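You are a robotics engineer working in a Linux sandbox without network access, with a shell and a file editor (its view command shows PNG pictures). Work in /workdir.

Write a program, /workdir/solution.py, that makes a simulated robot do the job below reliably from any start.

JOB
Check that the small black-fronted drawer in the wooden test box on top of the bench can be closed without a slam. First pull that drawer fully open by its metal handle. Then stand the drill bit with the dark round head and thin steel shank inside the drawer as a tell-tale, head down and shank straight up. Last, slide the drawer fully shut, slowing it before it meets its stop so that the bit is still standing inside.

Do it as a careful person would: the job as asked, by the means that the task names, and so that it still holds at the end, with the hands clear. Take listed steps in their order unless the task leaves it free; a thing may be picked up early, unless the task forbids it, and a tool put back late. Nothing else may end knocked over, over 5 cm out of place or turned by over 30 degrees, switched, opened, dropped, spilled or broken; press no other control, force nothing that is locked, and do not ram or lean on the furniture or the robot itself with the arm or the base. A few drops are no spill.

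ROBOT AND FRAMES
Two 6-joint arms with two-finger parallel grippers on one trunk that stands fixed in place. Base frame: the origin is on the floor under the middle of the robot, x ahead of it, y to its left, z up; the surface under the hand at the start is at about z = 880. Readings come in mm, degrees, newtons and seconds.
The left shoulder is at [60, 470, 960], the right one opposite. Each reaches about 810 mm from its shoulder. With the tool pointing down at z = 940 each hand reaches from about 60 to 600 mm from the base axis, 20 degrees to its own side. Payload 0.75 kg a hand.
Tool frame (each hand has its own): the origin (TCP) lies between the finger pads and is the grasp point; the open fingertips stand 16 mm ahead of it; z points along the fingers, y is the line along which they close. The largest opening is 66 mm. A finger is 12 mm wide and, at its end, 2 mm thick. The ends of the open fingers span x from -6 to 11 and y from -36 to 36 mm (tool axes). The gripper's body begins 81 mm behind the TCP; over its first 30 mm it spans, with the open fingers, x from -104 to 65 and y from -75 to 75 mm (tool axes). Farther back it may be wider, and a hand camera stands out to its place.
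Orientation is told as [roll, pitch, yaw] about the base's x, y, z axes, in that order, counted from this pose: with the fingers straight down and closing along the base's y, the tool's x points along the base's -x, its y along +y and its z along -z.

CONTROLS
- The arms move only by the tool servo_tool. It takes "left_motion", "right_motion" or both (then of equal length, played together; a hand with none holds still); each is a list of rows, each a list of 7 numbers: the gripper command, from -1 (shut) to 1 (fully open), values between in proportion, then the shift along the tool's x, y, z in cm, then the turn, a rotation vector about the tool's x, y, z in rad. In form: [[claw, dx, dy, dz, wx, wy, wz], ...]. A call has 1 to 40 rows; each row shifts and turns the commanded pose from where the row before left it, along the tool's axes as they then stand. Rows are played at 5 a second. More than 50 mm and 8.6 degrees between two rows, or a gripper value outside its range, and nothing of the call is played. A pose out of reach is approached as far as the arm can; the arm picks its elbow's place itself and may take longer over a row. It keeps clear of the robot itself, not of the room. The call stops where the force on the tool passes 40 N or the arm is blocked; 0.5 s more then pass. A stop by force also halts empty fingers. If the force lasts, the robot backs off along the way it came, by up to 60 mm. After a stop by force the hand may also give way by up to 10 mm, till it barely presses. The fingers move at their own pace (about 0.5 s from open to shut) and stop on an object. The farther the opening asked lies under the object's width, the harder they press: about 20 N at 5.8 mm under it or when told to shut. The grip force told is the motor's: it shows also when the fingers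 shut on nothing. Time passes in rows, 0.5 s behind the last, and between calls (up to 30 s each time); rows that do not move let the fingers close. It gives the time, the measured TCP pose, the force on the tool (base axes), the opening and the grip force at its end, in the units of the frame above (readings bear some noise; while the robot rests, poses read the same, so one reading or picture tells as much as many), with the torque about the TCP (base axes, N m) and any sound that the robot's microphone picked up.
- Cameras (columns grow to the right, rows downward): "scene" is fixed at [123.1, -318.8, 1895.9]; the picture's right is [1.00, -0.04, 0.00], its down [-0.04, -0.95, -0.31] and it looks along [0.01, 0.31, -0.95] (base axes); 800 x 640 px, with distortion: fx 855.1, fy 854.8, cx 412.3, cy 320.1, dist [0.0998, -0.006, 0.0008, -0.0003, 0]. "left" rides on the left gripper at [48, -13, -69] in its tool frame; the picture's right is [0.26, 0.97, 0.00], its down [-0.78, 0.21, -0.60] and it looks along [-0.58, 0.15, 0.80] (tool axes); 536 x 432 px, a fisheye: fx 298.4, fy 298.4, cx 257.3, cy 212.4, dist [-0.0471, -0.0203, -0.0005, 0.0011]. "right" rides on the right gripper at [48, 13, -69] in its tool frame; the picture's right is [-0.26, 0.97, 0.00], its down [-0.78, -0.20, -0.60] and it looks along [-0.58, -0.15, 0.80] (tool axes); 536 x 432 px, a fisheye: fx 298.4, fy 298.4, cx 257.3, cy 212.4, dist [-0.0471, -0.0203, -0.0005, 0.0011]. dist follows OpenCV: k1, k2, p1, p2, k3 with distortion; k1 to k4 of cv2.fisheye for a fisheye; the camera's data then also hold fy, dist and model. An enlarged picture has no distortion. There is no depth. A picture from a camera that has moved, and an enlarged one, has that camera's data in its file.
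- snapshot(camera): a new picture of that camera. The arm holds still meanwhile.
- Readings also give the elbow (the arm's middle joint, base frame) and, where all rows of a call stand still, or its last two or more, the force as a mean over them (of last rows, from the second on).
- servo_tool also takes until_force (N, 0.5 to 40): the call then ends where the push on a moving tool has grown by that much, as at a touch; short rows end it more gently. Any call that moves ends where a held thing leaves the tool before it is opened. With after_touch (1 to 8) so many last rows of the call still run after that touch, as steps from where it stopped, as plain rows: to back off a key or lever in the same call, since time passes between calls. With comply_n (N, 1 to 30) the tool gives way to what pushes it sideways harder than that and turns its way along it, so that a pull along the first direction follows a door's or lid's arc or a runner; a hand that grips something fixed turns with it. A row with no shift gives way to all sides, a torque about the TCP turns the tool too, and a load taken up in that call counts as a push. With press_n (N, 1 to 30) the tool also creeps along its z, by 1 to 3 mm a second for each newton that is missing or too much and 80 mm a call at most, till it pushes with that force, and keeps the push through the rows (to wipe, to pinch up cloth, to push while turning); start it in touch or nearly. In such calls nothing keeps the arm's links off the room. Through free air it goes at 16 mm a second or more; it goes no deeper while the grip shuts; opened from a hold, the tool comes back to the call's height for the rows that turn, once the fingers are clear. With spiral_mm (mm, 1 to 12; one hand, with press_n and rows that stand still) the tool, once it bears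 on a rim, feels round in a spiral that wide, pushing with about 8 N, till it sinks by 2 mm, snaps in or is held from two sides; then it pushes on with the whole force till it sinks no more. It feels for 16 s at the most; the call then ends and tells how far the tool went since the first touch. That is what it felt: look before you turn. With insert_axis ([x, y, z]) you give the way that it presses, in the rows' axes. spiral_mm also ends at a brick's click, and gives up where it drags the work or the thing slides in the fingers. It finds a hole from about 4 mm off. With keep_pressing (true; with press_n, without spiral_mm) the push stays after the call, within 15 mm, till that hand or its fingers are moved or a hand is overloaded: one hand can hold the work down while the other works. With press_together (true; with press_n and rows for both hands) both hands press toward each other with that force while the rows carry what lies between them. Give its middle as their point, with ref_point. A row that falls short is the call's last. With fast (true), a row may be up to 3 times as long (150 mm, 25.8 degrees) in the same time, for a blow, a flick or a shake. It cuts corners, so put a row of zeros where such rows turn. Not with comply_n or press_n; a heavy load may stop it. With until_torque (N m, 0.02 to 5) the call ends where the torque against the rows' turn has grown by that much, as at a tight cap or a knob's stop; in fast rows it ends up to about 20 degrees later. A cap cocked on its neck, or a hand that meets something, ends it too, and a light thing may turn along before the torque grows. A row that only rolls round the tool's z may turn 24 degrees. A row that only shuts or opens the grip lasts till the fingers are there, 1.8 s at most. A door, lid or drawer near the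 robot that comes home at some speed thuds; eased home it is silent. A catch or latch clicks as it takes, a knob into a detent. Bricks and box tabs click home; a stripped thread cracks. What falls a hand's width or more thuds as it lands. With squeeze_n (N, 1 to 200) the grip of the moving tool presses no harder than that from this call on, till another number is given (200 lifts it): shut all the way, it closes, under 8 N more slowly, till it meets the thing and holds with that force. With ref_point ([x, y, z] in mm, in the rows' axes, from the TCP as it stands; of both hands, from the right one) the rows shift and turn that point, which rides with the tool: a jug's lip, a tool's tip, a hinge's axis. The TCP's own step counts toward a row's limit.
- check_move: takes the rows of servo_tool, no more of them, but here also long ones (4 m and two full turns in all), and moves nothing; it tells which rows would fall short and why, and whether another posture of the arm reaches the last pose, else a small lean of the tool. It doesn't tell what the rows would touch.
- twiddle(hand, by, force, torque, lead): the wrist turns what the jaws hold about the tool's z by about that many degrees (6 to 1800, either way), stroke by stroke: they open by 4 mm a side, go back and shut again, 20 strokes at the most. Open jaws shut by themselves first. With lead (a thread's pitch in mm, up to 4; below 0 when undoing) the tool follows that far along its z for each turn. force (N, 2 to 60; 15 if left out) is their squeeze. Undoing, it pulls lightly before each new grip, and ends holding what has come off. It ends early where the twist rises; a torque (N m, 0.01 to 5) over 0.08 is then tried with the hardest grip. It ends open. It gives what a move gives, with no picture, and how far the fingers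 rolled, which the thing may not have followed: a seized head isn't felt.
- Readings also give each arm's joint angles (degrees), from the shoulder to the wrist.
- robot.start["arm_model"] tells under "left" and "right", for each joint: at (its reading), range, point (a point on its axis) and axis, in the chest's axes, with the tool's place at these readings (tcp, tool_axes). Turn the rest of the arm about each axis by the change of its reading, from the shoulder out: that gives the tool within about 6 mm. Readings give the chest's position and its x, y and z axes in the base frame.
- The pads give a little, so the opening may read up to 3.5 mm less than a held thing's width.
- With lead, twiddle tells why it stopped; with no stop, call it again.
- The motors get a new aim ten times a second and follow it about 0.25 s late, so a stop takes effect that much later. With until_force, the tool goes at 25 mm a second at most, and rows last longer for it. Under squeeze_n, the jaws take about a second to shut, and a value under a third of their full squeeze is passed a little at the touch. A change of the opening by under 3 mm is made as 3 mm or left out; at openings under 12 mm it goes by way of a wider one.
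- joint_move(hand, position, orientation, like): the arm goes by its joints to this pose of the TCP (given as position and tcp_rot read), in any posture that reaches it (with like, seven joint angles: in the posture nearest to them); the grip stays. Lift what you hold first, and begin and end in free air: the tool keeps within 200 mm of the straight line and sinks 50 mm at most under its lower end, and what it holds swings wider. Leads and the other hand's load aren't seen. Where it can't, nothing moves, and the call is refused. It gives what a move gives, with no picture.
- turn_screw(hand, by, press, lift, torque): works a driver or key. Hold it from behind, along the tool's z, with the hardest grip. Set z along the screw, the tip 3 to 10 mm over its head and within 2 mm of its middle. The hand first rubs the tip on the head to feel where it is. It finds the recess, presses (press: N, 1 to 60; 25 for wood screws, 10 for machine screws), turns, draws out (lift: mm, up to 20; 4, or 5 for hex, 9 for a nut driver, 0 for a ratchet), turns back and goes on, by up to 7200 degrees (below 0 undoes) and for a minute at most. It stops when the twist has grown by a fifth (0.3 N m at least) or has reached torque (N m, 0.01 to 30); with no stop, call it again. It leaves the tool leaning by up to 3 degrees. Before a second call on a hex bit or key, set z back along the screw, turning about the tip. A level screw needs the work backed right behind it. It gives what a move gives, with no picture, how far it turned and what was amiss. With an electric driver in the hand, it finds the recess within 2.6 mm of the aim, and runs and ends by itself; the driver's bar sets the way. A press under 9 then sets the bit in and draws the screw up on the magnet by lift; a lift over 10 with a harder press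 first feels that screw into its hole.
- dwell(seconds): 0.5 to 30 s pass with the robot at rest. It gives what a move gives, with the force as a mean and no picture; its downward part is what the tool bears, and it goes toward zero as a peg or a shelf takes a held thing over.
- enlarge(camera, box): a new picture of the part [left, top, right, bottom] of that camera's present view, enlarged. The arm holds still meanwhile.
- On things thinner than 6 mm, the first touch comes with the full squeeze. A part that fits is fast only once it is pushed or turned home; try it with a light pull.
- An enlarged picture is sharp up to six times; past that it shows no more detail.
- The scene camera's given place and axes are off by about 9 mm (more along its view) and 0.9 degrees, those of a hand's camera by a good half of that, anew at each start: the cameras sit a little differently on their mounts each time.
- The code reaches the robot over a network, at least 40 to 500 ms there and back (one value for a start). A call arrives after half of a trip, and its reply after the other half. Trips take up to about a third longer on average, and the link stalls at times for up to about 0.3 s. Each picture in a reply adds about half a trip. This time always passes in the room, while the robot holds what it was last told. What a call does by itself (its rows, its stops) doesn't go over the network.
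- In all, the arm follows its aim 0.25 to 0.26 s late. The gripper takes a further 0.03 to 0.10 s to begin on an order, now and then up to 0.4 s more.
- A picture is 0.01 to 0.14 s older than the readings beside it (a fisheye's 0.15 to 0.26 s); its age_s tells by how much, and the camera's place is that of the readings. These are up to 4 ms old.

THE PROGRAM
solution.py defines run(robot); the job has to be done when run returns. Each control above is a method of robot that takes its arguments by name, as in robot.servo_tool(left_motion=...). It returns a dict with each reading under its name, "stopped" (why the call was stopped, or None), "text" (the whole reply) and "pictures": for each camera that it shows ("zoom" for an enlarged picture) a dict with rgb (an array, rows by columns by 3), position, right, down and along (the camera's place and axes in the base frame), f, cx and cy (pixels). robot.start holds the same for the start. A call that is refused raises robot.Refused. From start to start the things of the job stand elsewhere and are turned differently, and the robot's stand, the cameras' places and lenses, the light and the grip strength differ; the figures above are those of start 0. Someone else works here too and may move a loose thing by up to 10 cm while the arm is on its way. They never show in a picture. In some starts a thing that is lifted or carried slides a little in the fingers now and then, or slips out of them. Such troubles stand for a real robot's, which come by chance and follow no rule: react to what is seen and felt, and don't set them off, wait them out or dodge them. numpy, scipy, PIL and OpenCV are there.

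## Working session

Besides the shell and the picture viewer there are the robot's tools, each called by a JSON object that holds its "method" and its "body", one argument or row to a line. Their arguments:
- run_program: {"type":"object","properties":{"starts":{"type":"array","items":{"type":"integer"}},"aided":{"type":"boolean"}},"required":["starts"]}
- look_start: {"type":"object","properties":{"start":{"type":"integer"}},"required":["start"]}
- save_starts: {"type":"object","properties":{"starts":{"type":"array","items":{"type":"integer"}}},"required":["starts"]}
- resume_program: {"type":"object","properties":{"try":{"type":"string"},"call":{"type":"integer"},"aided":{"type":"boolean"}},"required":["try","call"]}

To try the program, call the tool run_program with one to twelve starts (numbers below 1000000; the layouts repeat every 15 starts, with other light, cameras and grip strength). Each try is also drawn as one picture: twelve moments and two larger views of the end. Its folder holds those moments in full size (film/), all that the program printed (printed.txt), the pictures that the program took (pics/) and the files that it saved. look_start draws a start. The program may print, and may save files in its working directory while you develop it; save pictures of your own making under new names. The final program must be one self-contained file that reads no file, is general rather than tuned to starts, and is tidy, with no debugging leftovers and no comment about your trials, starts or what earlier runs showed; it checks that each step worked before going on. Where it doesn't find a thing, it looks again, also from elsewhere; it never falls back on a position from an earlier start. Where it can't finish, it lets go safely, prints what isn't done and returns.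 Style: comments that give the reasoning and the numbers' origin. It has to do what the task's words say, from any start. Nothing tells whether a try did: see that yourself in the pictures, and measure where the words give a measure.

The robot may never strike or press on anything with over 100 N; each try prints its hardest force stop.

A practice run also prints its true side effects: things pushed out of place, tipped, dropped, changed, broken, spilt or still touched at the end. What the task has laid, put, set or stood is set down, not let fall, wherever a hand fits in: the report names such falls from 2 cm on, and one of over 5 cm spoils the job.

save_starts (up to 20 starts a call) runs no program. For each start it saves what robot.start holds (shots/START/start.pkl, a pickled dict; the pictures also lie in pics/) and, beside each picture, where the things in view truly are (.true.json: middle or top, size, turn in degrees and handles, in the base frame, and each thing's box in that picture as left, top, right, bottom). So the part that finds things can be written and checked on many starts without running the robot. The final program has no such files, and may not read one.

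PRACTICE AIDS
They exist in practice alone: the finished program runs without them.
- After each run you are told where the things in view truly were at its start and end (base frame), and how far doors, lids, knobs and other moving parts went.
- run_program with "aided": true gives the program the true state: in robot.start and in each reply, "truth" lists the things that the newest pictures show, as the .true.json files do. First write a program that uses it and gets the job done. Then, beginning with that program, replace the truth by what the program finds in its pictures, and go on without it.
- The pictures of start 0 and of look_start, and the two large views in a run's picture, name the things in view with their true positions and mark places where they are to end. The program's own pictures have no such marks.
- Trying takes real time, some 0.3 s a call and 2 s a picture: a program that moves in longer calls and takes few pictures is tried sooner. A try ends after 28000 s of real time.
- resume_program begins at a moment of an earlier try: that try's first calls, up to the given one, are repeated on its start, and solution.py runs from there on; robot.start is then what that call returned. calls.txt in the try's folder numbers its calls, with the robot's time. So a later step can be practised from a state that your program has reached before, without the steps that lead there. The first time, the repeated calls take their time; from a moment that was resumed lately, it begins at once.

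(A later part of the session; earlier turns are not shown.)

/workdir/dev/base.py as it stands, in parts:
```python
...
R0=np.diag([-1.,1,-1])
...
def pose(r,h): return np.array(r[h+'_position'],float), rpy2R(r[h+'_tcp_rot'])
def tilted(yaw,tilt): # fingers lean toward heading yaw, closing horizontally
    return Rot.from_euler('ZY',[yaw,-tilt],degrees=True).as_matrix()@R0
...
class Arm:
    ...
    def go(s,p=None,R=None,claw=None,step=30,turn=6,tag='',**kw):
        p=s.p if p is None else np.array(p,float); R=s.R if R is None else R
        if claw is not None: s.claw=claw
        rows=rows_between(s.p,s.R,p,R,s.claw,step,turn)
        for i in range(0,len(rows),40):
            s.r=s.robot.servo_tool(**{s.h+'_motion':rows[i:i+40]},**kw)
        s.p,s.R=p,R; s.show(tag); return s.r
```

View /workdir/view/a.png

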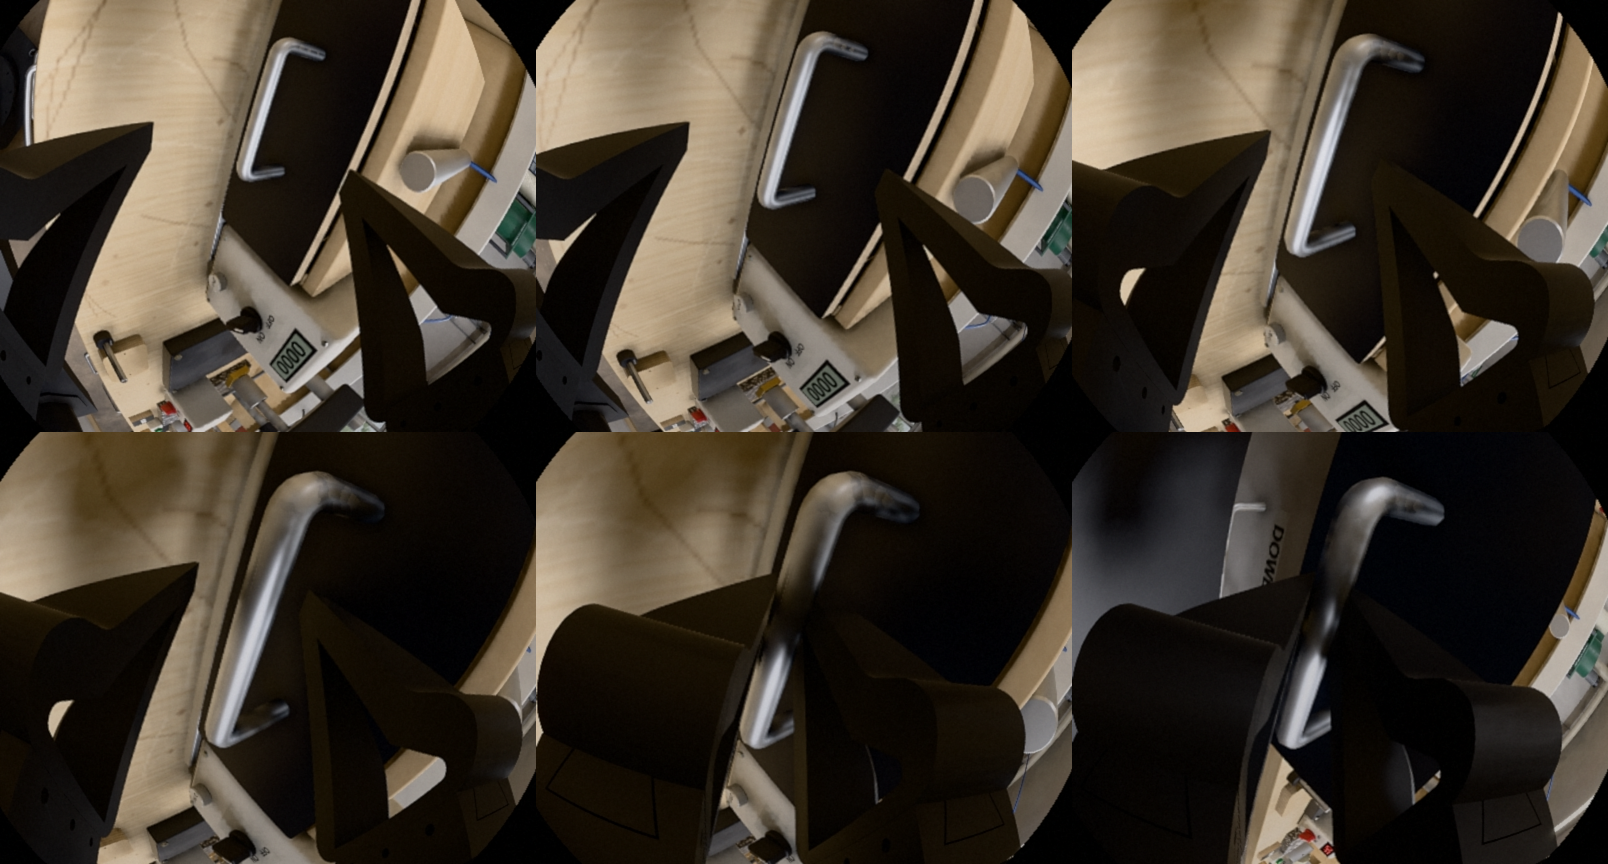

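View /workdir/view/b.png

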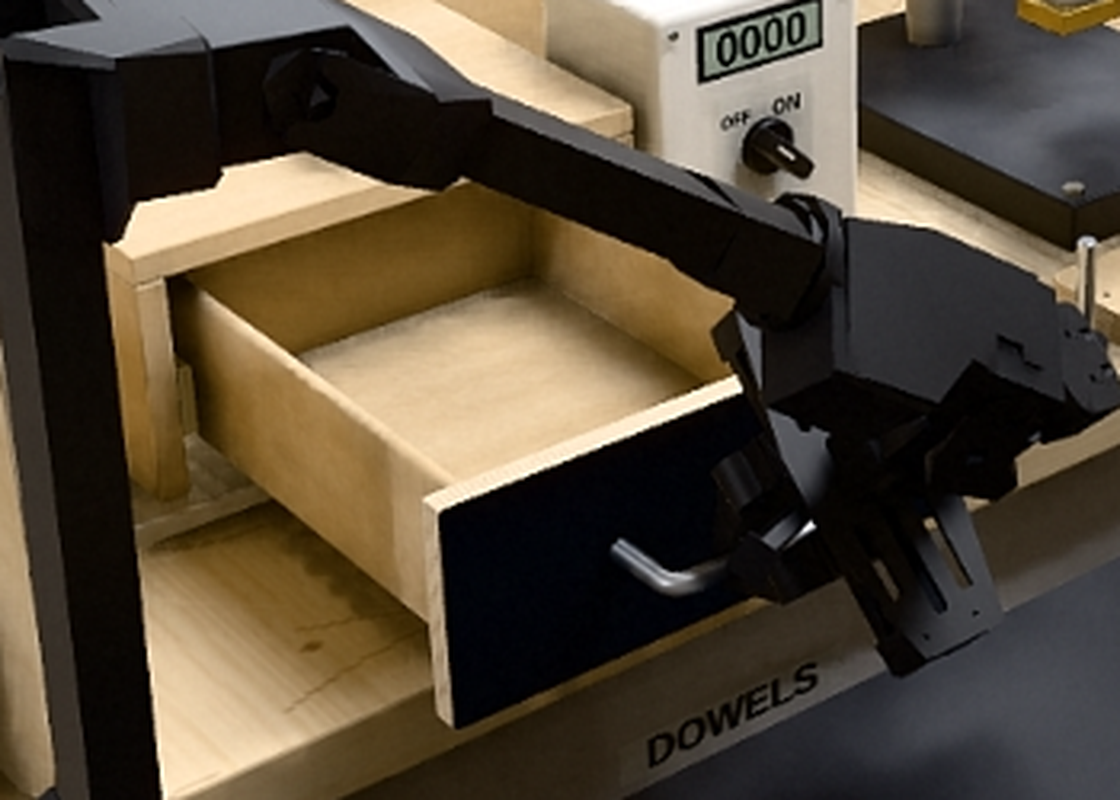

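```bash
cd /workdir; cat >> dev/base.py <<'EOF'
def project(pic,P):
    P=np.asarray(P,float); M=np.array([pic['right'],pic['down'],pic['along']]); c=(P-np.array(pic['position']))@M.T
    x=c[...,0]/c[...,2];y=c[...,1]/c[...,2];d=pic.get('dist');f=pic['f'];fy=pic.get('fy',f)
    if pic.get('model')=='fisheye':
        r=np.hypot(c[...,0],c[...,1])+1e-9;t=np.arctan2(r,c[...,2]);t2=t*t
        td=t*(1+t2*(d[0]+t2*(d[1]+t2*(d[2]+t2*d[3]))));x=c[...,0]/r*td;y=c[...,1]/r*td
    elif d is not None:
        r2=x*x+y*y;k=1+r2*(d[0]+r2*(d[1]+r2*d[4]))
        x,y=x*k+2*d[2]*x*y+d[3]*(r2+2*x*x),y*k+d[2]*(r2+2*y*y)+2*d[3]*x*y
    return np.stack([f*x+pic['cx'],fy*y+pic['cy']],-1)
LOG=[]
def snap(robot,cam,tag,box=None):
    r=robot.snapshot(camera=cam) if box is None else robot.enlarge(camera=cam,box=[int(b) for b in box])
    LOG.append((tag,cam,dict(r))); pickle.dump(LOG,open('log.pkl','wb')); return r
def zoom_at(robot,P,half,tag):
    pic=robot.start['pictures']['scene']; u=project(pic,P); h=half*pic['f']/np.linalg.norm(np.array(P)-pic['position'])
    b=[max(0,u[0]-h*1.25),max(0,u[1]-h),min(800,u[0]+h*1.25),min(640,u[1]+h)]
    if b[2]-b[0]>20 and b[3]-b[1]>20: return snap(robot,'scene',tag,b)
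def settle(A,p,R=None,n=2,**kw):
    p=np.array(p,float)
    A.go(p,R,**kw)
    for i in range(n):
        e=p-pose(A.r,A.h)[0]
        if np.linalg.norm(e)<1.5: break
        A.go(A.p+e,step=5,tag='  fix')
EOF
cat > dev/p2.py <<'EOF'
def run(robot):
    T={t['name']:t for t in robot.start['truth']}
    H=np.array(T['test drawer']['handles'][0]); B=np.array(T['26 mm cup bit']['centre']);B[2]=880
    L=Arm(robot,'left');A=Arm(robot,'right')
    A.go([200,-250,1100],tilted(0,10),tag='park'); snap(robot,'right','park')
    Rg=tilted(0,40)@Rot.from_euler('z',90,degrees=True).as_matrix()
    L.go([150,150,1080],tilted(0,20),tag='look0'); snap(robot,'left','look0')
    snap(robot,'scene','clear')
    zoom_at(robot,H+[60,-30,0],170,'zbox'); zoom_at(robot,H,70,'zhandle'); zoom_at(robot,B+[0,0,35],55,'zbit')
    L.go([170,130,1060],Rg,tag='look'); snap(robot,'left','look')
    L.go(H-150*Rg[:,2],tag='pre'); snap(robot,'left','pre150')
    L.go(H-80*Rg[:,2],claw=0.1,tag='pre2'); snap(robot,'left','pre80')
    L.go(H-40*Rg[:,2],step=10,tag='pre3'); snap(robot,'left','pre40')
    settle(L,H+2*Rg[:,2],step=8,tag='at'); snap(robot,'left','at')
    L.go(claw=-1,tag='grip'); snap(robot,'left','grip')
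    L.go(L.p-[200,0,0],step=10,tag='pull')
    L.go(L.p-[35,0,0],step=3,tag='pull'); snap(robot,'left','open')
    L.go(L.p+[8,0,0],step=3,tag='relax')
    snap(robot,'scene','open');zoom_at(robot,H+[-60,0,0],170,'zopen')
    sh=np.array([60,-470.])
    yaw=np.degrees(np.arctan2(*(B[:2]-sh)[::-1]))*0.7
    R=tilted(yaw,30); G=B+[0,0,48]
    A.go(G-130*R[:,2]+[0,0,20],R,tag='b130'); snap(robot,'right','b130')
    A.go(G-80*R[:,2],R,claw=0.3,tag='b80'); snap(robot,'right','b80')
    zoom_at(robot,G-140*R[:,2],130,'zhand')
    A.go(G-40*R[:,2],step=8,tag='b40'); snap(robot,'right','b40')
    settle(A,G,step=8,tag='b0'); snap(robot,'right','b0')
    A.go(claw=-1,tag='grip'); snap(robot,'right','grip')
    A.go(A.p+[0,0,30],step=8,tag='lift'); snap(robot,'right','lift')
    A.go(A.p+[0,0,100],step=15,tag='lift2'); snap(robot,'right','lift2')
    P=H+[-70,-10,919+48-948]
    yaw=np.degrees(np.arctan2(*(P[:2]-sh)[::-1]))
    R=tilted(yaw,30)
    A.go(P+[-20,-130,110],R,step=15,tag='near'); snap(robot,'right','near')
    A.go(P+[0,0,100],R,step=15,tag='over'); snap(robot,'right','over'); zoom_at(robot,P+[0,-30,100],170,'zover')
    A.go(P+[0,0,20],step=8,tag='down'); snap(robot,'right','down')
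    for i in range(14):
        A.go(A.p-[0,0,3],step=3,tag='dn')
        r=snap(robot,'right','dn%d'%i); b=[t for t in r['truth'] if 'bit' in t['name']]
        if b:
            print('    ',b[0]['centre'],b[0]['tilt'],b[0]['foot_top_z'])
        if A.r['right_contact_force'][2]>18: break
    zoom_at(robot,P+[0,-30,30],130,'zset')
    A.go(claw=0.2,tag='release'); snap(robot,'right','released')
    A.go(A.p-40*R[:,2]+[0,0,10],step=8,tag='back'); snap(robot,'right','back')
    A.go(A.p-40*R[:,2]+[0,0,20],step=15,tag='back2'); snap(robot,'right','back2')
    A.go([200,-150,1100],tag='away'); snap(robot,'right','away')
    L.go(L.p+[200,0,0],step=8,tag='push')
    for i in range(8):
        L.go(L.p+[6,0,0],step=2,tag='push'); r=snap(robot,'left','push%d'%i)
        print([t['now'] for t in r.get('truth',[]) if t['name']=='test drawer'])
        if L.r['left_contact_force'][0]<-22: break
    L.go(L.p-[6,0,0],step=2,tag='relax')
    L.go(claw=0.1,tag='release'); L.go(L.p-100*Rg[:,2],step=10,tag='off'); snap(robot,'left','off')
EOF
cat dev/base.py dev/p2.py > solution.py
```

```text
(no output)
```

{"method": "run_program", "body": {
  "starts": [7],
  "aided": true
}}

```text
start 7: the program ran to its end; ended at 118 s after 107 calls; force stops 0; side effects: none; picture: runs/004_start7/film.png
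truly, at the start (base frame, mm): test drawer middle [523.0, 160.0, 937.0], slid to 0.0 (shut 0.0, open 220.0); 26 mm cup bit middle [267.0, -131.0, 914.0], turned 87.0 degrees; runner tester switch middle [397.0, -40.0, 978.0], turned to -0.0 degrees (shut 0.0, open 90.0); runner tester zero button middle [403.0, -40.0, 920.0], slid to -0.0 (shut 0.0, open 5.0); blank plaque middle [289.0, -208.0, 889.0], turned -90.0 degrees; branding press ram middle [469.0, -310.0, 1043.0], slid to -0.0 (shut 0.0, open 44.0); grooved carcass middle [370.0, 502.0, 927.0], turned 180.0 degrees; dowels drawer middle [444.0, 94.0, 716.0], slid to 0.0 (shut 0.0, open 336.0); branding press lever middle [473.0, -365.0, 1280.0], turned to -0.0 degrees (shut 0.0, open 80.0)
truly, at the end (base frame, mm): test drawer middle [523.0, 160.0, 937.0], slid to -0.0 (shut 0.0, open 220.0); 26 mm cup bit middle [520.0, 112.0, 953.0], turned 113.0 degrees; runner tester switch middle [397.0, -40.0, 978.0], turned to -0.0 degrees (shut 0.0, open 90.0); blank plaque middle [289.0, -210.0, 889.0], turned -89.0 degrees; runner tester zero button middle [403.0, -40.0, 920.0], slid to -0.0 (shut 0.0, open 5.0); branding press ram middle [469.0, -310.0, 1043.0], slid to -0.0 (shut 0.0, open 44.0); dowels drawer middle [444.0, 94.0, 716.0], slid to 0.0 (shut 0.0, open 336.0); grooved carcass middle [370.0, 502.0, 927.0], turned 180.0 degrees; die heater switch middle [347.0, -465.0, 928.0], turned to -0.0 degrees (shut 0.0, open 90.0); branding press lever middle [473.0, -365.0, 1280.0], turned to -0.0 degrees (shut 0.0, open 80.0); mortised block middle [590.0, 482.0, 899.0], turned 180.0 degrees
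truly, parts that move: test drawer slides from 0 (shut) to 220 (open) mm: 0 at the start, 0 to 220 on the way, -0 at the end; runner tester switch turns from 0 (shut) to 90 (open) degrees: -0 at the start, -0 to -0 on the way, -0 at the end; runner tester zero button slides from 0 (shut) to 5 (open) mm: -0 at the start, -0 to -0 on the way, -0 at the end; branding press ram slides from 0 (shut) to 44 (open) mm: -0 at the start, -0 to -0 on the way, -0 at the end; dowels drawer slides from 0 (shut) to 336 (open) mm: 0 at the start, 0 to 0 on the way, 0 at the end; branding press lever turns from 0 (shut) to 80 (open) degrees: -0 at the start, -0 to -0 on the way, -0 at the end; die heater switch turns from 0 (shut) to 90 (open) degrees: -0 at the start, -0 to -0 on the way, -0 at the end; screws drawer slides from 0 (shut) to 336 (open) mm: 0 at the start, 0 to 0 on the way, 0 at the end
88.0]
dn right t 78.8 p [296.1 122.  968.3] err [ -1.9 -28.   17.3] rerr [ 1.2 -0.8 -0.4] F [7.2, 16.7, 14.4] gap 9.0 19.5 None [] []
     [300.0, 111.0, 954.0] 1 [919.0, 988.0]
dn right t 80.2 p [296.2 122.7 968.2] err [ -1.8 -27.3  20.2] rerr [ 1.5 -0.9 -0.4] F [6.6, 16.1, 15.7] gap 9.0 19.9 None [] []
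     [300.0, 112.0, 954.0] 1 [919.0, 988.0]
dn right t 81.8 p [296.6 123.3 966.5] err [ -1.4 -26.7  21.5] rerr [ 1.7 -1.  -0.4] F [8.3, 18.7, 17.1] gap 9.0 19.9 None [] []
     [300.0, 112.0, 953.0] 0 [919.0, 988.0]
release right t 83.8 p [288.2 125.4 963.7] err [ -9.8 -24.6  18.7] rerr [ 1.6 -1.1  0.9] F [-3.7, -1.0, 6.9] gap 39.4 0.0 None [] []
back right t 86.5 p [282.  107.6 977.7] err [ -8.8 -23.7 -11.9] rerr [-0.7 -0.   0.8] F [8.5, 29.2, 1.3] gap 39.8 0.1 None [] []
back2 right t 88.5 p [ 278.1   85.5 1024.1] err [ -5.6 -27.2 -20.2] rerr [-1.9  0.7  0. ] F [0.0, 0.3, -10.2] gap 39.8 0.1 None [] []
away right t 91.8 p [ 195.1 -177.3 1103.5] err [ -4.9 -27.3   3.5] rerr [ 0.2 -0.3 -0.2] F [3.9, 11.5, 4.9] gap 39.8 0.0 None [] []
push left t 98.0 p [338.1 159.7 946.6] err [-5.9 -1.2  5.5] rerr [-0.5 -0.5 -0.4] F [-9.0, 8.7, 5.4] gap 6.2 20.3 None [] []
push left t 99.4 p [344.9 159.7 946.7] err [-5.1 -1.2  5.6] rerr [-0.5 -0.6 -0.4] F [-9.8, 7.6, 4.5] gap 6.2 20.1 None [] []
[25.4]
push left t 101.2 p [349.3 159.8 946.6] err [-6.7 -1.1  5.5] rerr [-0.4 -0.6 -0.4] F [-10.2, 7.5, 5.0] gap 6.2 20.4 None [] []
[20.7]
push left t 103.0 p [356.3 159.9 946.8] err [-5.7 -1.   5.7] rerr [-0.5 -0.6 -0.4] F [-10.0, 7.4, 4.8] gap 6.2 19.5 None [] []
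[14.0]
push left t 104.9 p [362.2 159.9 946.8] err [-5.8 -1.   5.7] rerr [-0.4 -0.6 -0.4] F [-10.5, 8.0, 5.1] gap 6.2 19.9 None [] []
[8.0]
push left t 106.8 p [368.1 159.9 946.8] err [-5.9 -1.   5.7] rerr [-0.4 -0.6 -0.4] F [-9.7, 7.6, 4.0] gap 6.2 19.6 None [] []
[2.1]
push left t 108.6 p [370.9 159.8 946.6] err [-9.1 -1.1  5.5] rerr [-0.4 -0.3 -0.4] F [-18.9, 13.6, 7.4] gap 6.2 19.8 None [] []
[-0.0]
push left t 110.4 p [373.  158.9 943.2] err [-13.   -2.    2.1] rerr [-0.2  0.3 -0.3] F [-23.3, 13.8, 6.2] gap 5.1 19.9 None [] []
[-0.0]
relax left t 112.3 p [373.1 158.8 943. ] err [-6.9 -2.1  1.9] rerr [-0.3  0.3 -0.2] F [-5.9, -1.4, 6.8] gap 5.1 20.4 None [] []
release left t 114.3 p [372.9 158.8 943.1] err [-7.1 -2.1  2. ] rerr [-0.2  0.2 -0.2] F [-0.5, 2.7, -0.6] gap 36.3 0.1 None [] []
off left t 117.3 p [ 314.5  162.  1006.1] err [ -1.2   1.1 -11.6] rerr [1.2 0.4 0.1] F [2.8, -1.2, -7.7] gap 36.3 0.2 None [] []
```

```bash
cd /workdir/runs/004_start7; ls; sed -n 1,48p printed.txt | sed 's/None \[\] \[\]//' | cut -c1-150; cd /workdir; cat > dev/mont.py <<'EOF'
import sys,pickle,cv2,numpy as np
def mont(ims,cols,out,scale=1,labels=None):
    h=max(i.shape[0] for i in ims);w=max(i.shape[1] for i in ims)
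    M=np.zeros((h*((len(ims)+cols-1)//cols),w*cols,3),np.uint8)
    for k,i in enumerate(ims):
        M[k//cols*h:k//cols*h+i.shape[0],k%cols*w:k%cols*w+i.shape[1]]=i
    if scale!=1: M=cv2.resize(M,None,fx=scale,fy=scale,interpolation=cv2.INTER_AREA if scale<1 else cv2.INTER_CUBIC)
    if labels:
        for k,l in enumerate(labels): cv2.putText(M,str(l),(int(k%cols*w*scale)+4,int(k//cols*h*scale)+14),0,0.45,(0,255,0),1)
    cv2.imwrite(out,M[...,::-1])
def load(run):
    return [(t,c,r,list(r['pictures'].values())[0]) for t,c,r in pickle.load(open(run+'/log.pkl','rb'))]
if __name__=='__main__':
    L=load(sys.argv[1]); tags=sys.argv[4:]
    sel=[(t,p['rgb']) for t,c,r,p in L if t in tags or c+':'+t in tags]
    mont([s[1] for s in sel],int(sys.argv[2]),'view/a.png',float(sys.argv[3]),[s[0] for s in sel])
EOF
python3 dev/mont.py runs/004_start7 4 0.85 b130 b80 b40 b0 right:grip lift2 near over down dn5 released back2
```

```text
calls.txt
film
film.png
log.pkl
pics
printed.txt
solution.py
park right t 2.5 p [ 200.5 -247.1 1100.4] err [0.5 2.9 0.4] rerr [ 0.4  0.2 -0. ] F [4.6, 10.6, 5.2] gap 65.9 0.1 
look0 left t 4.9 p [ 150.1  149.4 1079.3] err [ 0.1 -0.6 -0.7] rerr [ 0.5 -0.   0.1] F [-0.4, -8.6, 6.6] gap 65.9 0.0 
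look left t 11.0 p [ 169.7  130.5 1060.8] err [-0.3  0.5  0.8] rerr [-0.2 -0.   0.8] F [-0.2, -6.2, 5.2] gap 65.9 0.1 
pre left t 13.0 p [ 269.7  157.  1058.3] err [-1.9 -3.  -4.6] rerr [ 1.1 -0.2  0.3] F [2.7, -14.8, 2.6] gap 65.9 0.0 
pre2 left t 14.8 p [ 314.4  159.3 1015.2] err [-2.2 -0.7  5.9] rerr [-0.5 -0.3  0.2] F [-0.6, -0.6, 6.1] gap 35.9 0.1 
pre3 left t 16.8 p [341.  159.8 984.5] err [-1.3 -0.2  5.9] rerr [-0.5 -0.3  0.1] F [-0.7, -1.7, 7.2] gap 35.9 0.0 
at left t 19.2 p [367.6 159.1 951.8] err [-1.7 -0.9  5.3] rerr [-0.2 -0.2  0.2] F [-3.1, 3.0, 3.8] gap 35.9 0.0 
  fix left t 20.4 p [369.5 159.4 947.6] err [-1.5 -1.5  6.5] rerr [-0.5 -0.3  0.2] F [0.0, -2.6, 7.1] gap 35.9 0.1 
grip left t 22.0 p [369.8 159.7 947.3] err [-1.2 -1.2  6.2] rerr [-0.2 -0.5 -0.1] F [-1.0, -2.3, 7.7] gap 6.2 19.7 
pull left t 27.2 p [178.8 159.3 947.6] err [ 7.8 -1.6  6.5] rerr [-0.5 -1.8  0. ] F [3.9, -4.1, 9.7] gap 6.2 20.3 
pull left t 30.4 p [148.6 159.3 947.7] err [12.6 -1.6  6.6] rerr [-0.7 -1.9 -0.1] F [17.5, 2.2, -0.2] gap 6.2 19.7 
relax left t 32.2 p [148.8 159.3 947.6] err [ 4.8 -1.6  6.5] rerr [-0.6 -1.9 -0.1] F [4.5, 0.0, 5.6] gap 6.2 20.2 
b130 right t 35.5 p [ 216.6 -175.7 1063.4] err [-1.4 -2.   2.8] rerr [ 0.1 -0.  -0.5] F [4.0, 6.6, 6.5] gap 65.9 0.0 
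b80 right t 37.3 p [ 234.9 -157.7 1007.4] err [-1.9 -0.5 10.1] rerr [ 1.  -0.6 -0.1] F [-0.6, 0.4, 7.1] gap 42.9 0.1 
b40 right t 39.9 p [ 250.2 -144.7  971.7] err [-1.7 -0.6  9.1] rerr [ 0.9 -0.7 -0.2] F [-1.3, 2.2, 7.4] gap 42.9 0.0 
b0 right t 42.3 p [ 265.6 -131.7  935.7] err [-1.4 -0.7  7.7] rerr [ 0.7 -0.6 -0.2] F [-2.2, -1.9, 5.6] gap 42.9 0.1 
  fix right t 43.5 p [ 267.6 -129.8  929.8] err [-0.8  0.5  9.5] rerr [ 0.9 -0.7 -0.1] F [-0.1, 2.1, 7.8] gap 42.9 0.0 
  fix right t 44.5 p [ 267.7 -131.   927.2] err [-0.1  0.5  8.7] rerr [ 0.8 -0.7 -0.2] F [-0.3, 1.8, 7.6] gap 42.9 0.0 
grip right t 46.8 p [ 268.3 -131.1  927.2] err [0.5 0.4 8.7] rerr [ 1.1 -0.5 -0.3] F [-0.5, 0.8, 4.8] gap 9.0 20.1 
lift right t 48.8 p [ 265.8 -135.4  938.4] err [ -2.   -3.9 -10.1] rerr [-1.1  0.7 -0.2] F [0.0, 1.1, -11.3] gap 9.0 19.6 
lift2 right t 51.4 p [ 266.6 -133.8 1037.1] err [ -1.2  -2.3 -11.4] rerr [-1.1  0.6 -0.4] F [1.1, 1.7, -9.5] gap 9.0 20.0 
near right t 54.8 p [ 277.3   13.4 1080.8] err [-0.7 -6.6  3.8] rerr [ 0.2 -0.6 -0.6] F [-8.0, -17.9, -9.3] gap 9.0 20.6 
over right t 57.9 p [ 293.8  119.5 1072.8] err [ -4.2 -30.5   5.8] rerr [-0.1 -0.4 -0.2] F [-5.4, -12.4, -4.0] gap 8.6 20.1 
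down right t 61.6 p [294.9 121.3 968.6] err [ -3.1 -28.7 -18.4] rerr [-2.1  0.4 -0.4] F [12.4, 32.4, 3.1] gap 8.6 20.2 
dn right t 63.0 p [294.8 121.2 968.5] err [ -3.2 -28.8 -15.5] rerr [-1.8  0.3 -0.4] F [12.0, 31.2, 4.9] gap 8.6 19.9 
     [299.0, 110.0, 954.0] 3 [919.0, 990.0]
dn right t 64.4 p [294.7 121.  968.5] err [ -3.3 -29.  -12.5] rerr [-1.5  0.2 -0.4] F [12.1, 28.9, 5.1] gap 8.6 20.4 
     [299.0, 110.0, 954.0] 3 [919.0, 989.0]
dn right t 65.9 p [294.7 121.  968.5] err [ -3.3 -29.   -9.5] rerr [-1.2  0.1 -0.4] F [10.8, 27.8, 6.3] gap 8.6 19.8 
     [299.0, 110.0, 954.0] 3 [919.0, 989.0]
dn right t 67.3 p [294.6 120.9 968.5] err [ -3.4 -29.1  -6.5] rerr [-0.9 -0.  -0.3] F [9.9, 26.3, 7.5] gap 8.6 20.0 
     [299.0, 110.0, 954.0] 3 [919.0, 989.0]
dn right t 68.7 p [294.6 120.9 968.5] err [ -3.4 -29.1  -3.5] rerr [-0.7 -0.1 -0.3] F [10.1, 25.6, 7.2] gap 8.6 19.8 
     [299.0, 110.0, 954.0] 2 [919.0, 989.0]
dn right t 70.1 p [294.7 120.9 968.5] err [ -3.3 -29.1  -0.5] rerr [-0.4 -0.2 -0.3] F [8.8, 24.6, 8.4] gap 8.6 20.2 
     [299.0, 110.0, 954.0] 2 [919.0, 989.0]
dn right t 71.6 p [294.8 121.  968.5] err [ -3.2 -29.    2.5] rerr [-0.2 -0.3 -0.4] F [8.3, 23.7, 10.4] gap 8.6 20.1 
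     [299.0, 110.0, 954.0] 2 [919.0, 989.0]
dn right t 73.0 p [295.  121.3 968.4] err [ -3.  -28.7   5.4] rerr [ 0.1 -0.3 -0.4] F [9.1, 21.9, 11.1] gap 9.0 20.3 
     [299.0, 110.0, 954.0] 2 [919.0, 989.0]
dn right t 74.5 p [295.2 121.1 968.3] err [ -2.8 -28.9   8.3] rerr [ 0.5 -0.5 -0.4] F [7.6, 21.0, 12.4] gap 9.0 19.9 
     [299.0, 110.0, 954.0] 1 [919.0, 988.0]
dn right t 75.9 p [295.3 121.2 968.3] err [ -2.7 -28.8  11.3] rerr [ 0.7 -0.5 -0.4] F [8.6, 19.9, 12.6] gap 9.0 19.7 
     [299.0, 110.0, 954.0] 1 [919.0, 988.0]
dn right t 77.4 p [295.5 121.6 968.4] err [ -2.5 -28.4  14.4] rerr [ 0.9 -0.7 -0.4] F [7.9, 18.3, 14.9] gap 9.0 20.1 
     [299.0, 111.0, 954.0] 1 [919.0, 988.0]
dn right t 78.8 p [296.1 122.  968.3] err [ -1.9 -28.   17.3] rerr [ 1.2 -0.8 -0.4] F [7.2, 16.7, 14.4] gap 9.0 19.5 
     [300.0, 111.0, 954.0] 1 [919.0, 988.0]
```

View /workdir/view/a.png

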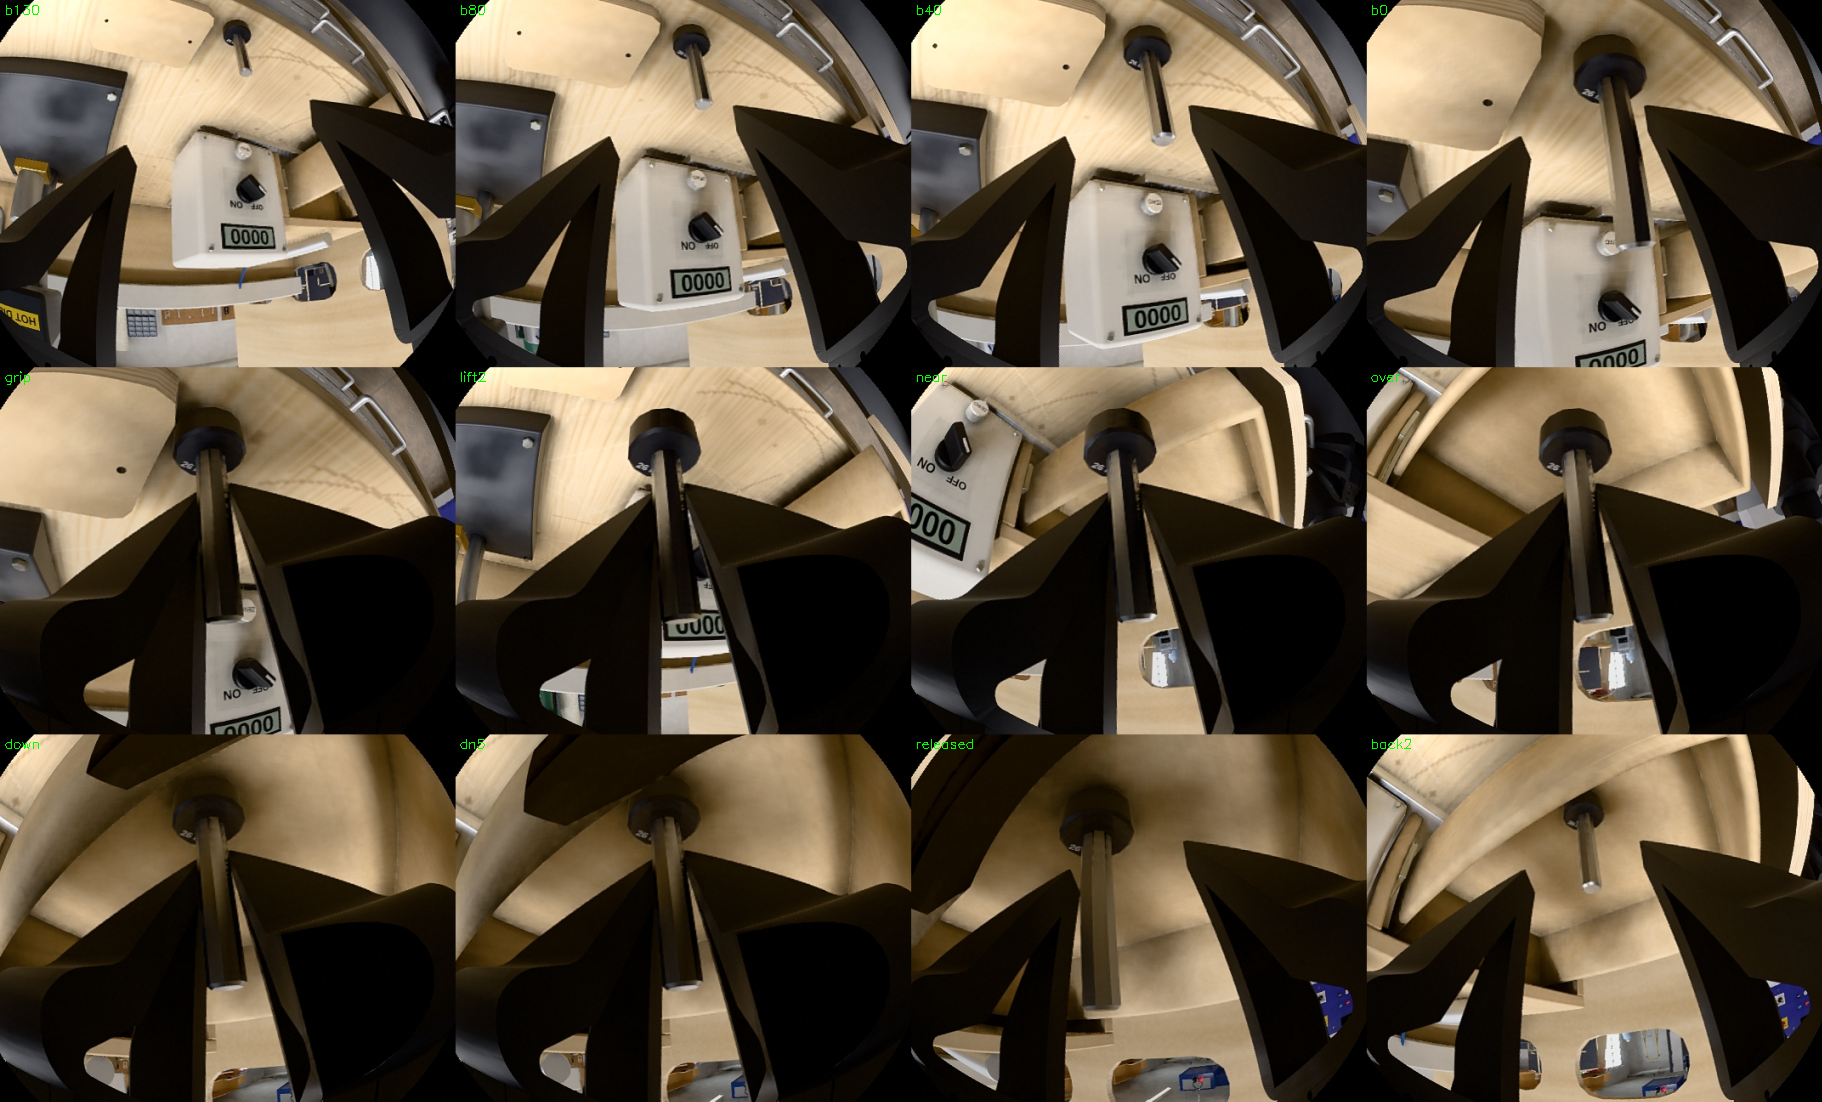

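```bash
cd /workdir; python3 - <<'EOF'
import sys; sys.path.insert(0,'dev')
from mont import *
L=load('runs/004_start7')
for t,c,r,p in L:
    if t in('b0','near','over','down','dn5','released','back','away'): print(t,r['right_position'],r['right_tcp_rot'],r['right_joint angles'],r['right_elbow'])
    if t[0]=='z': print(t,p['rgb'].shape,{k:v for k,v in p.items() if k in('f','cx','cy','model')})
EOF
python3 dev/mont.py runs/004_start7 3 0.75 zbox zhandle zbit zopen zhand zset
```

```text
zbox (640, 800, 3) {'f': 2514.2, 'cx': 845.7, 'cy': 264.7}
zhandle (640, 800, 3) {'f': 5835.2, 'cx': 1410.1, 'cy': 55.1}
zbit (640, 800, 3) {'f': 7928.5, 'cx': 9.0, 'cy': 112.5}
zopen (640, 800, 3) {'f': 2326.5, 'cx': 738.3, 'cy': 174.3}
zhand (640, 800, 3) {'f': 3243.7, 'cx': 63.3, 'cy': 518.9}Traceback (most recent call last):
  File "<stdin>", line 5, in <module>
KeyError: 'right_position'
```

View /workdir/view/a.png

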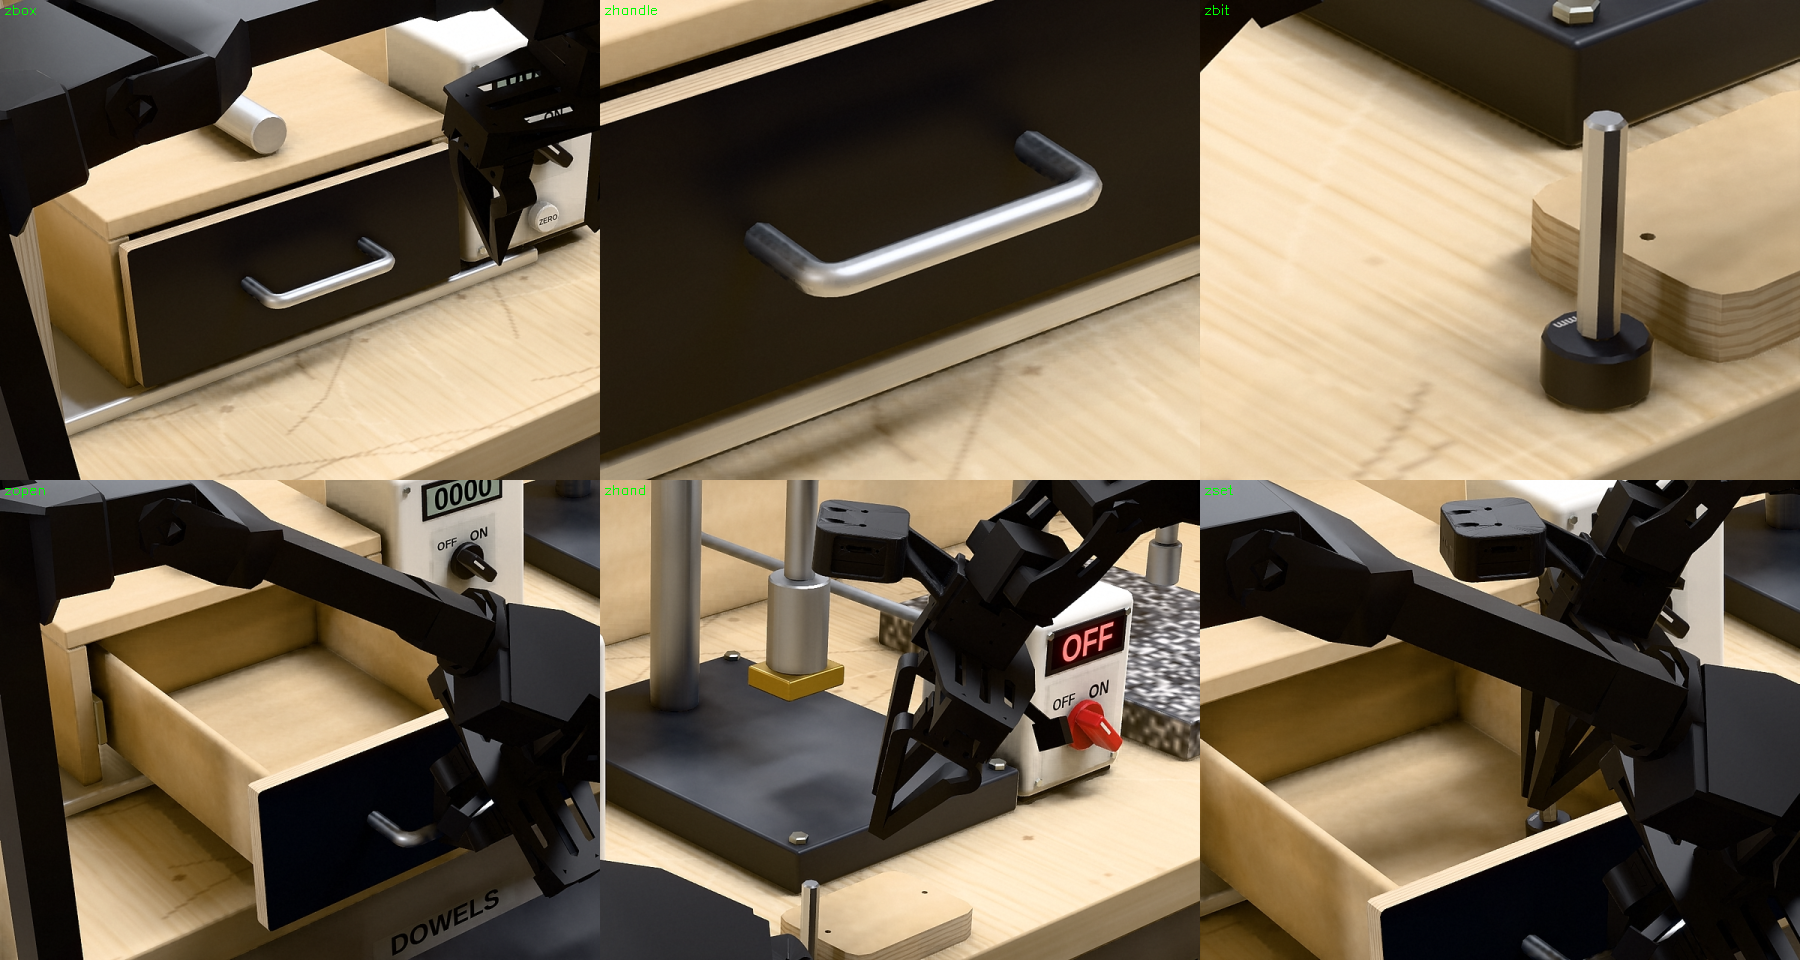

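```bash
cd /workdir; cat > dev/geo.py <<'EOF'
import sys; sys.path.insert(0,'/workdir/dev')
from base import *; from mont import *
import json
def ray(pic,uv):
    uv=np.asarray(uv,float).reshape(-1,1,2);K=np.array([[pic['f'],0,pic['cx']],[0,pic.get('fy',pic['f']),pic['cy']],[0,0,1]])
    if pic.get('model')=='fisheye': n=cv2.fisheye.undistortPoints(uv,K,np.array(pic['dist'],float))
    else: n=cv2.undistortPoints(uv,K,np.array(pic['dist'],float) if pic.get('dist') is not None else None)
    n=n.reshape(-1,2);d=np.c_[n,np.ones(len(n))]@np.array([pic['right'],pic['down'],pic['along']])
    return d/np.linalg.norm(d,axis=1,keepdims=True)
def corr(pic,c):
    q=dict(pic);R=Rot.from_rotvec(c[:3],degrees=True).as_matrix()
    for k in('right','down','along'): q[k]=R@np.array(pic[k])
    q['position']=np.array(pic['position'])+c[3:6];return q
def onplane(pic,uv,ax,val):
    d=ray(pic,uv);o=np.array(pic['position']);return o+d*((val-o[ax])/d[:,ax:ax+1])
def start(s): return pickle.load(open(f'/workdir/shots/{s}/start.pkl','rb'))
def truth(s):
    T={}
    for c in ['scene','left','right']:
        for t in json.load(open(f'/workdir/shots/{s}/pics/000_{c}.true.json'))['things']: T.setdefault(t['name'],t)
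    return T
def grid(img,box,scale,out,step=10):
    c=cv2.resize(img[box[1]:box[3],box[0]:box[2]],None,fx=scale,fy=scale,interpolation=cv2.INTER_CUBIC).copy()
    for x in range((box[0]//step+1)*step,box[2],step):
        X=int((x-box[0]+.5)*scale);cv2.line(c,(X,0),(X,6),(0,255,0),1)
        if x%(step*5)==0: cv2.putText(c,str(x),(X-12,18),0,.4,(0,255,0),1)
    for y in range((box[1]//step+1)*step,box[3],step):
        Y=int((y-box[1]+.5)*scale);cv2.line(c,(0,Y),(6,Y),(0,255,0),1)
        if y%(step*5)==0: cv2.putText(c,str(y),(8,Y+4),0,.4,(0,255,0),1)
    cv2.imwrite(out,c[...,::-1])
EOF
python3 - <<'EOF'
import sys; sys.path.insert(0,'dev')
from geo import *
from scipy.optimize import least_squares
L={t if c=='scene' else c+':'+t:p for t,c,r,p in load('runs/004_start7')}
# points read off the montage (scale .75)
def m(x,y,col,row): return ((x-600*col)/.75,(y-480*row)/.75)
obs=[('zbit',m(1596,384,2,0),(267,-131,880)),('zbit',m(1605,119,2,0),(267,-131,949)),('zhandle',m(955,237,1,0),(368,160,948)),('zopen',m(477,567,0,1),(391,-40,978)),('zbox',m(547,217,0,0),(397,-40,920)),('zhand',m(1108,738,1,1),(341,-465,928)),('zhand',m(796,684,1,1),(469,-310,980))]
def res(c): return np.concatenate([(project(corr(L[t],c),P)-u)/L[t]['f']*1400/1.5 for t,u,P in obs[:6]]+[c[:3]/.9,c[3:]/6])
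c=least_squares(res,np.zeros(6)).x;print(c.round(2),res(c).round(1))
H=np.array([368,160,948.])
def pt(t,u,ax,v,name): print(name,(onplane(corr(L[t],c),u,ax,v)[0]-H).round(1))
pt('zhandle',m(757,235,1,0),2,948,'leg foot L');pt('zhandle',m(1028,143,1,0),2,948,'leg foot R')
for X in(398,400,402):
  pt('zbox',m(128,251,0,0),0,X,'front TL');pt('zbox',m(143,387,0,0),0,X,'front BL');pt('zbox',m(461,272,0,0),0,X,'front BR')
pt('zopen',m(259,795,0,1),0,180,'open TL');pt('zopen',m(268,930,0,1),0,180,'open BL')
pt('zopen',m(315,646,0,1),2,919,'floor back right')
pt('zbit',m(1541,365,2,0),2,888,'head L');pt('zbit',m(1652,365,2,0),2,888,'head R')
pt('zbit',m(1599,334,2,0),0,267,'head top');pt('zbit',m(1580,250,2,0),0,267,'shank L');pt('zbit',m(1624,250,2,0),0,267,'shank R')
np.save('dev/c7.npy',c)
EOF
```

```text
[ -0.37   0.25   1.53   4.27 -12.15  -6.04] [-0.6  1.  -0.2  0.5  1.1 -1.1  0.6 -0.4  0.7  1.2 -1.7 -1.2 -0.4  0.3
  1.7  0.7 -2.  -1. ]
leg foot L [34.6 46.   0. ]
leg foot R [ 35.4 -44.9   0. ]
front TL [ 30.  126.6  50.9]
front BL [ 30.  127.7 -47.3]
front BR [  30.  -121.3  -46.3]
front TL [ 32.  125.8  49.8]
front BL [ 32.  126.9 -48.6]
front BR [  32.  -122.7  -47.6]
front TL [ 34.  124.9  48.8]
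front BL [ 34.  126.  -49.9]
front BR [  34.  -124.   -48.8]
open TL [-188.   123.1   47.8]
open BL [-188.   124.   -48.4]
floor back right [ 86.4 -86.6 -29. ]
head L [ -95.1 -279.9  -60. ]
head R [-111.2 -299.9  -60. ]
head top [-101.  -292.4  -53.6]
shank L [-101.  -285.2  -29.6]
shank R [-101.  -299.2  -34.1]
```

```bash
cd /workdir; cat >> dev/geo.py <<'EOF'
def box_edges(lo,hi):
    import itertools
    C=np.array(list(itertools.product(*zip(lo,hi))),float)
    return [(C[i],C[j]) for i in range(8) for j in range(i) if (C[i]!=C[j]).sum()==1]
def draw(img,pic,segs,col,R=np.eye(3),t=np.zeros(3),s=1):
    for a,b in segs:
        P=np.linspace(a,b,12)@R.T+t;u=(project(pic,P)+.5)*s-.5
        if ((P-pic['position'])@np.array(pic['along'])).min()<5 or np.abs(u).max()>2e4: continue
        cv2.polylines(img,[(u*16).astype(np.int32)],False,col,1,cv2.LINE_AA,4)
def bright(img,g=0.55): return (255*(img/255.)**g).astype(np.uint8)
EOF
cat > dev/p3.py <<'EOF'
def run(robot):
    L=Arm(robot,'left');A=Arm(robot,'right')
    cam=np.array(robot.start['pictures']['scene']['position'])
    L.go([120,330,1080],tag='park')
    P=np.array([190,-120,1000.]); v=P-cam; v/=np.linalg.norm(v)
    az=np.degrees(np.arctan2(v[1],v[0])); el=np.degrees(np.arcsin(-v[2])); print(az,el)
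    Rs={'side':Rot.from_euler('ZX',[az+90,-el],degrees=True).as_matrix()@R0}
    Rs['front']=Rs['side']@Rot.from_euler('z',90,degrees=True).as_matrix()
    for k,R in Rs.items():
        print(k,R.T@v)
        A.go(P,R,claw=-0.1); LOG.append((k+'_r','',dict(A.r,pictures={'x':None}))); zoom_at(robot,P-110*R[:,2],140,k)
    A.go([170,-250,1080],tilted(0,0),claw=1)
    for c in (1,.5,0,-.5,-1):
        A.go(claw=c);A.go(); snap(robot,'right','gap%d'%A.r['right_finger_gap'])
    A.go([100,-500,1100],tilted(0,0),claw=1)
    zoom_at(robot,[470,-310,1120],260,'press');zoom_at(robot,[420,-40,960],120,'tester');snap(robot,'scene','all')
EOF
cat dev/base.py dev/p3.py > solution.py
```

```text
(no output)
```

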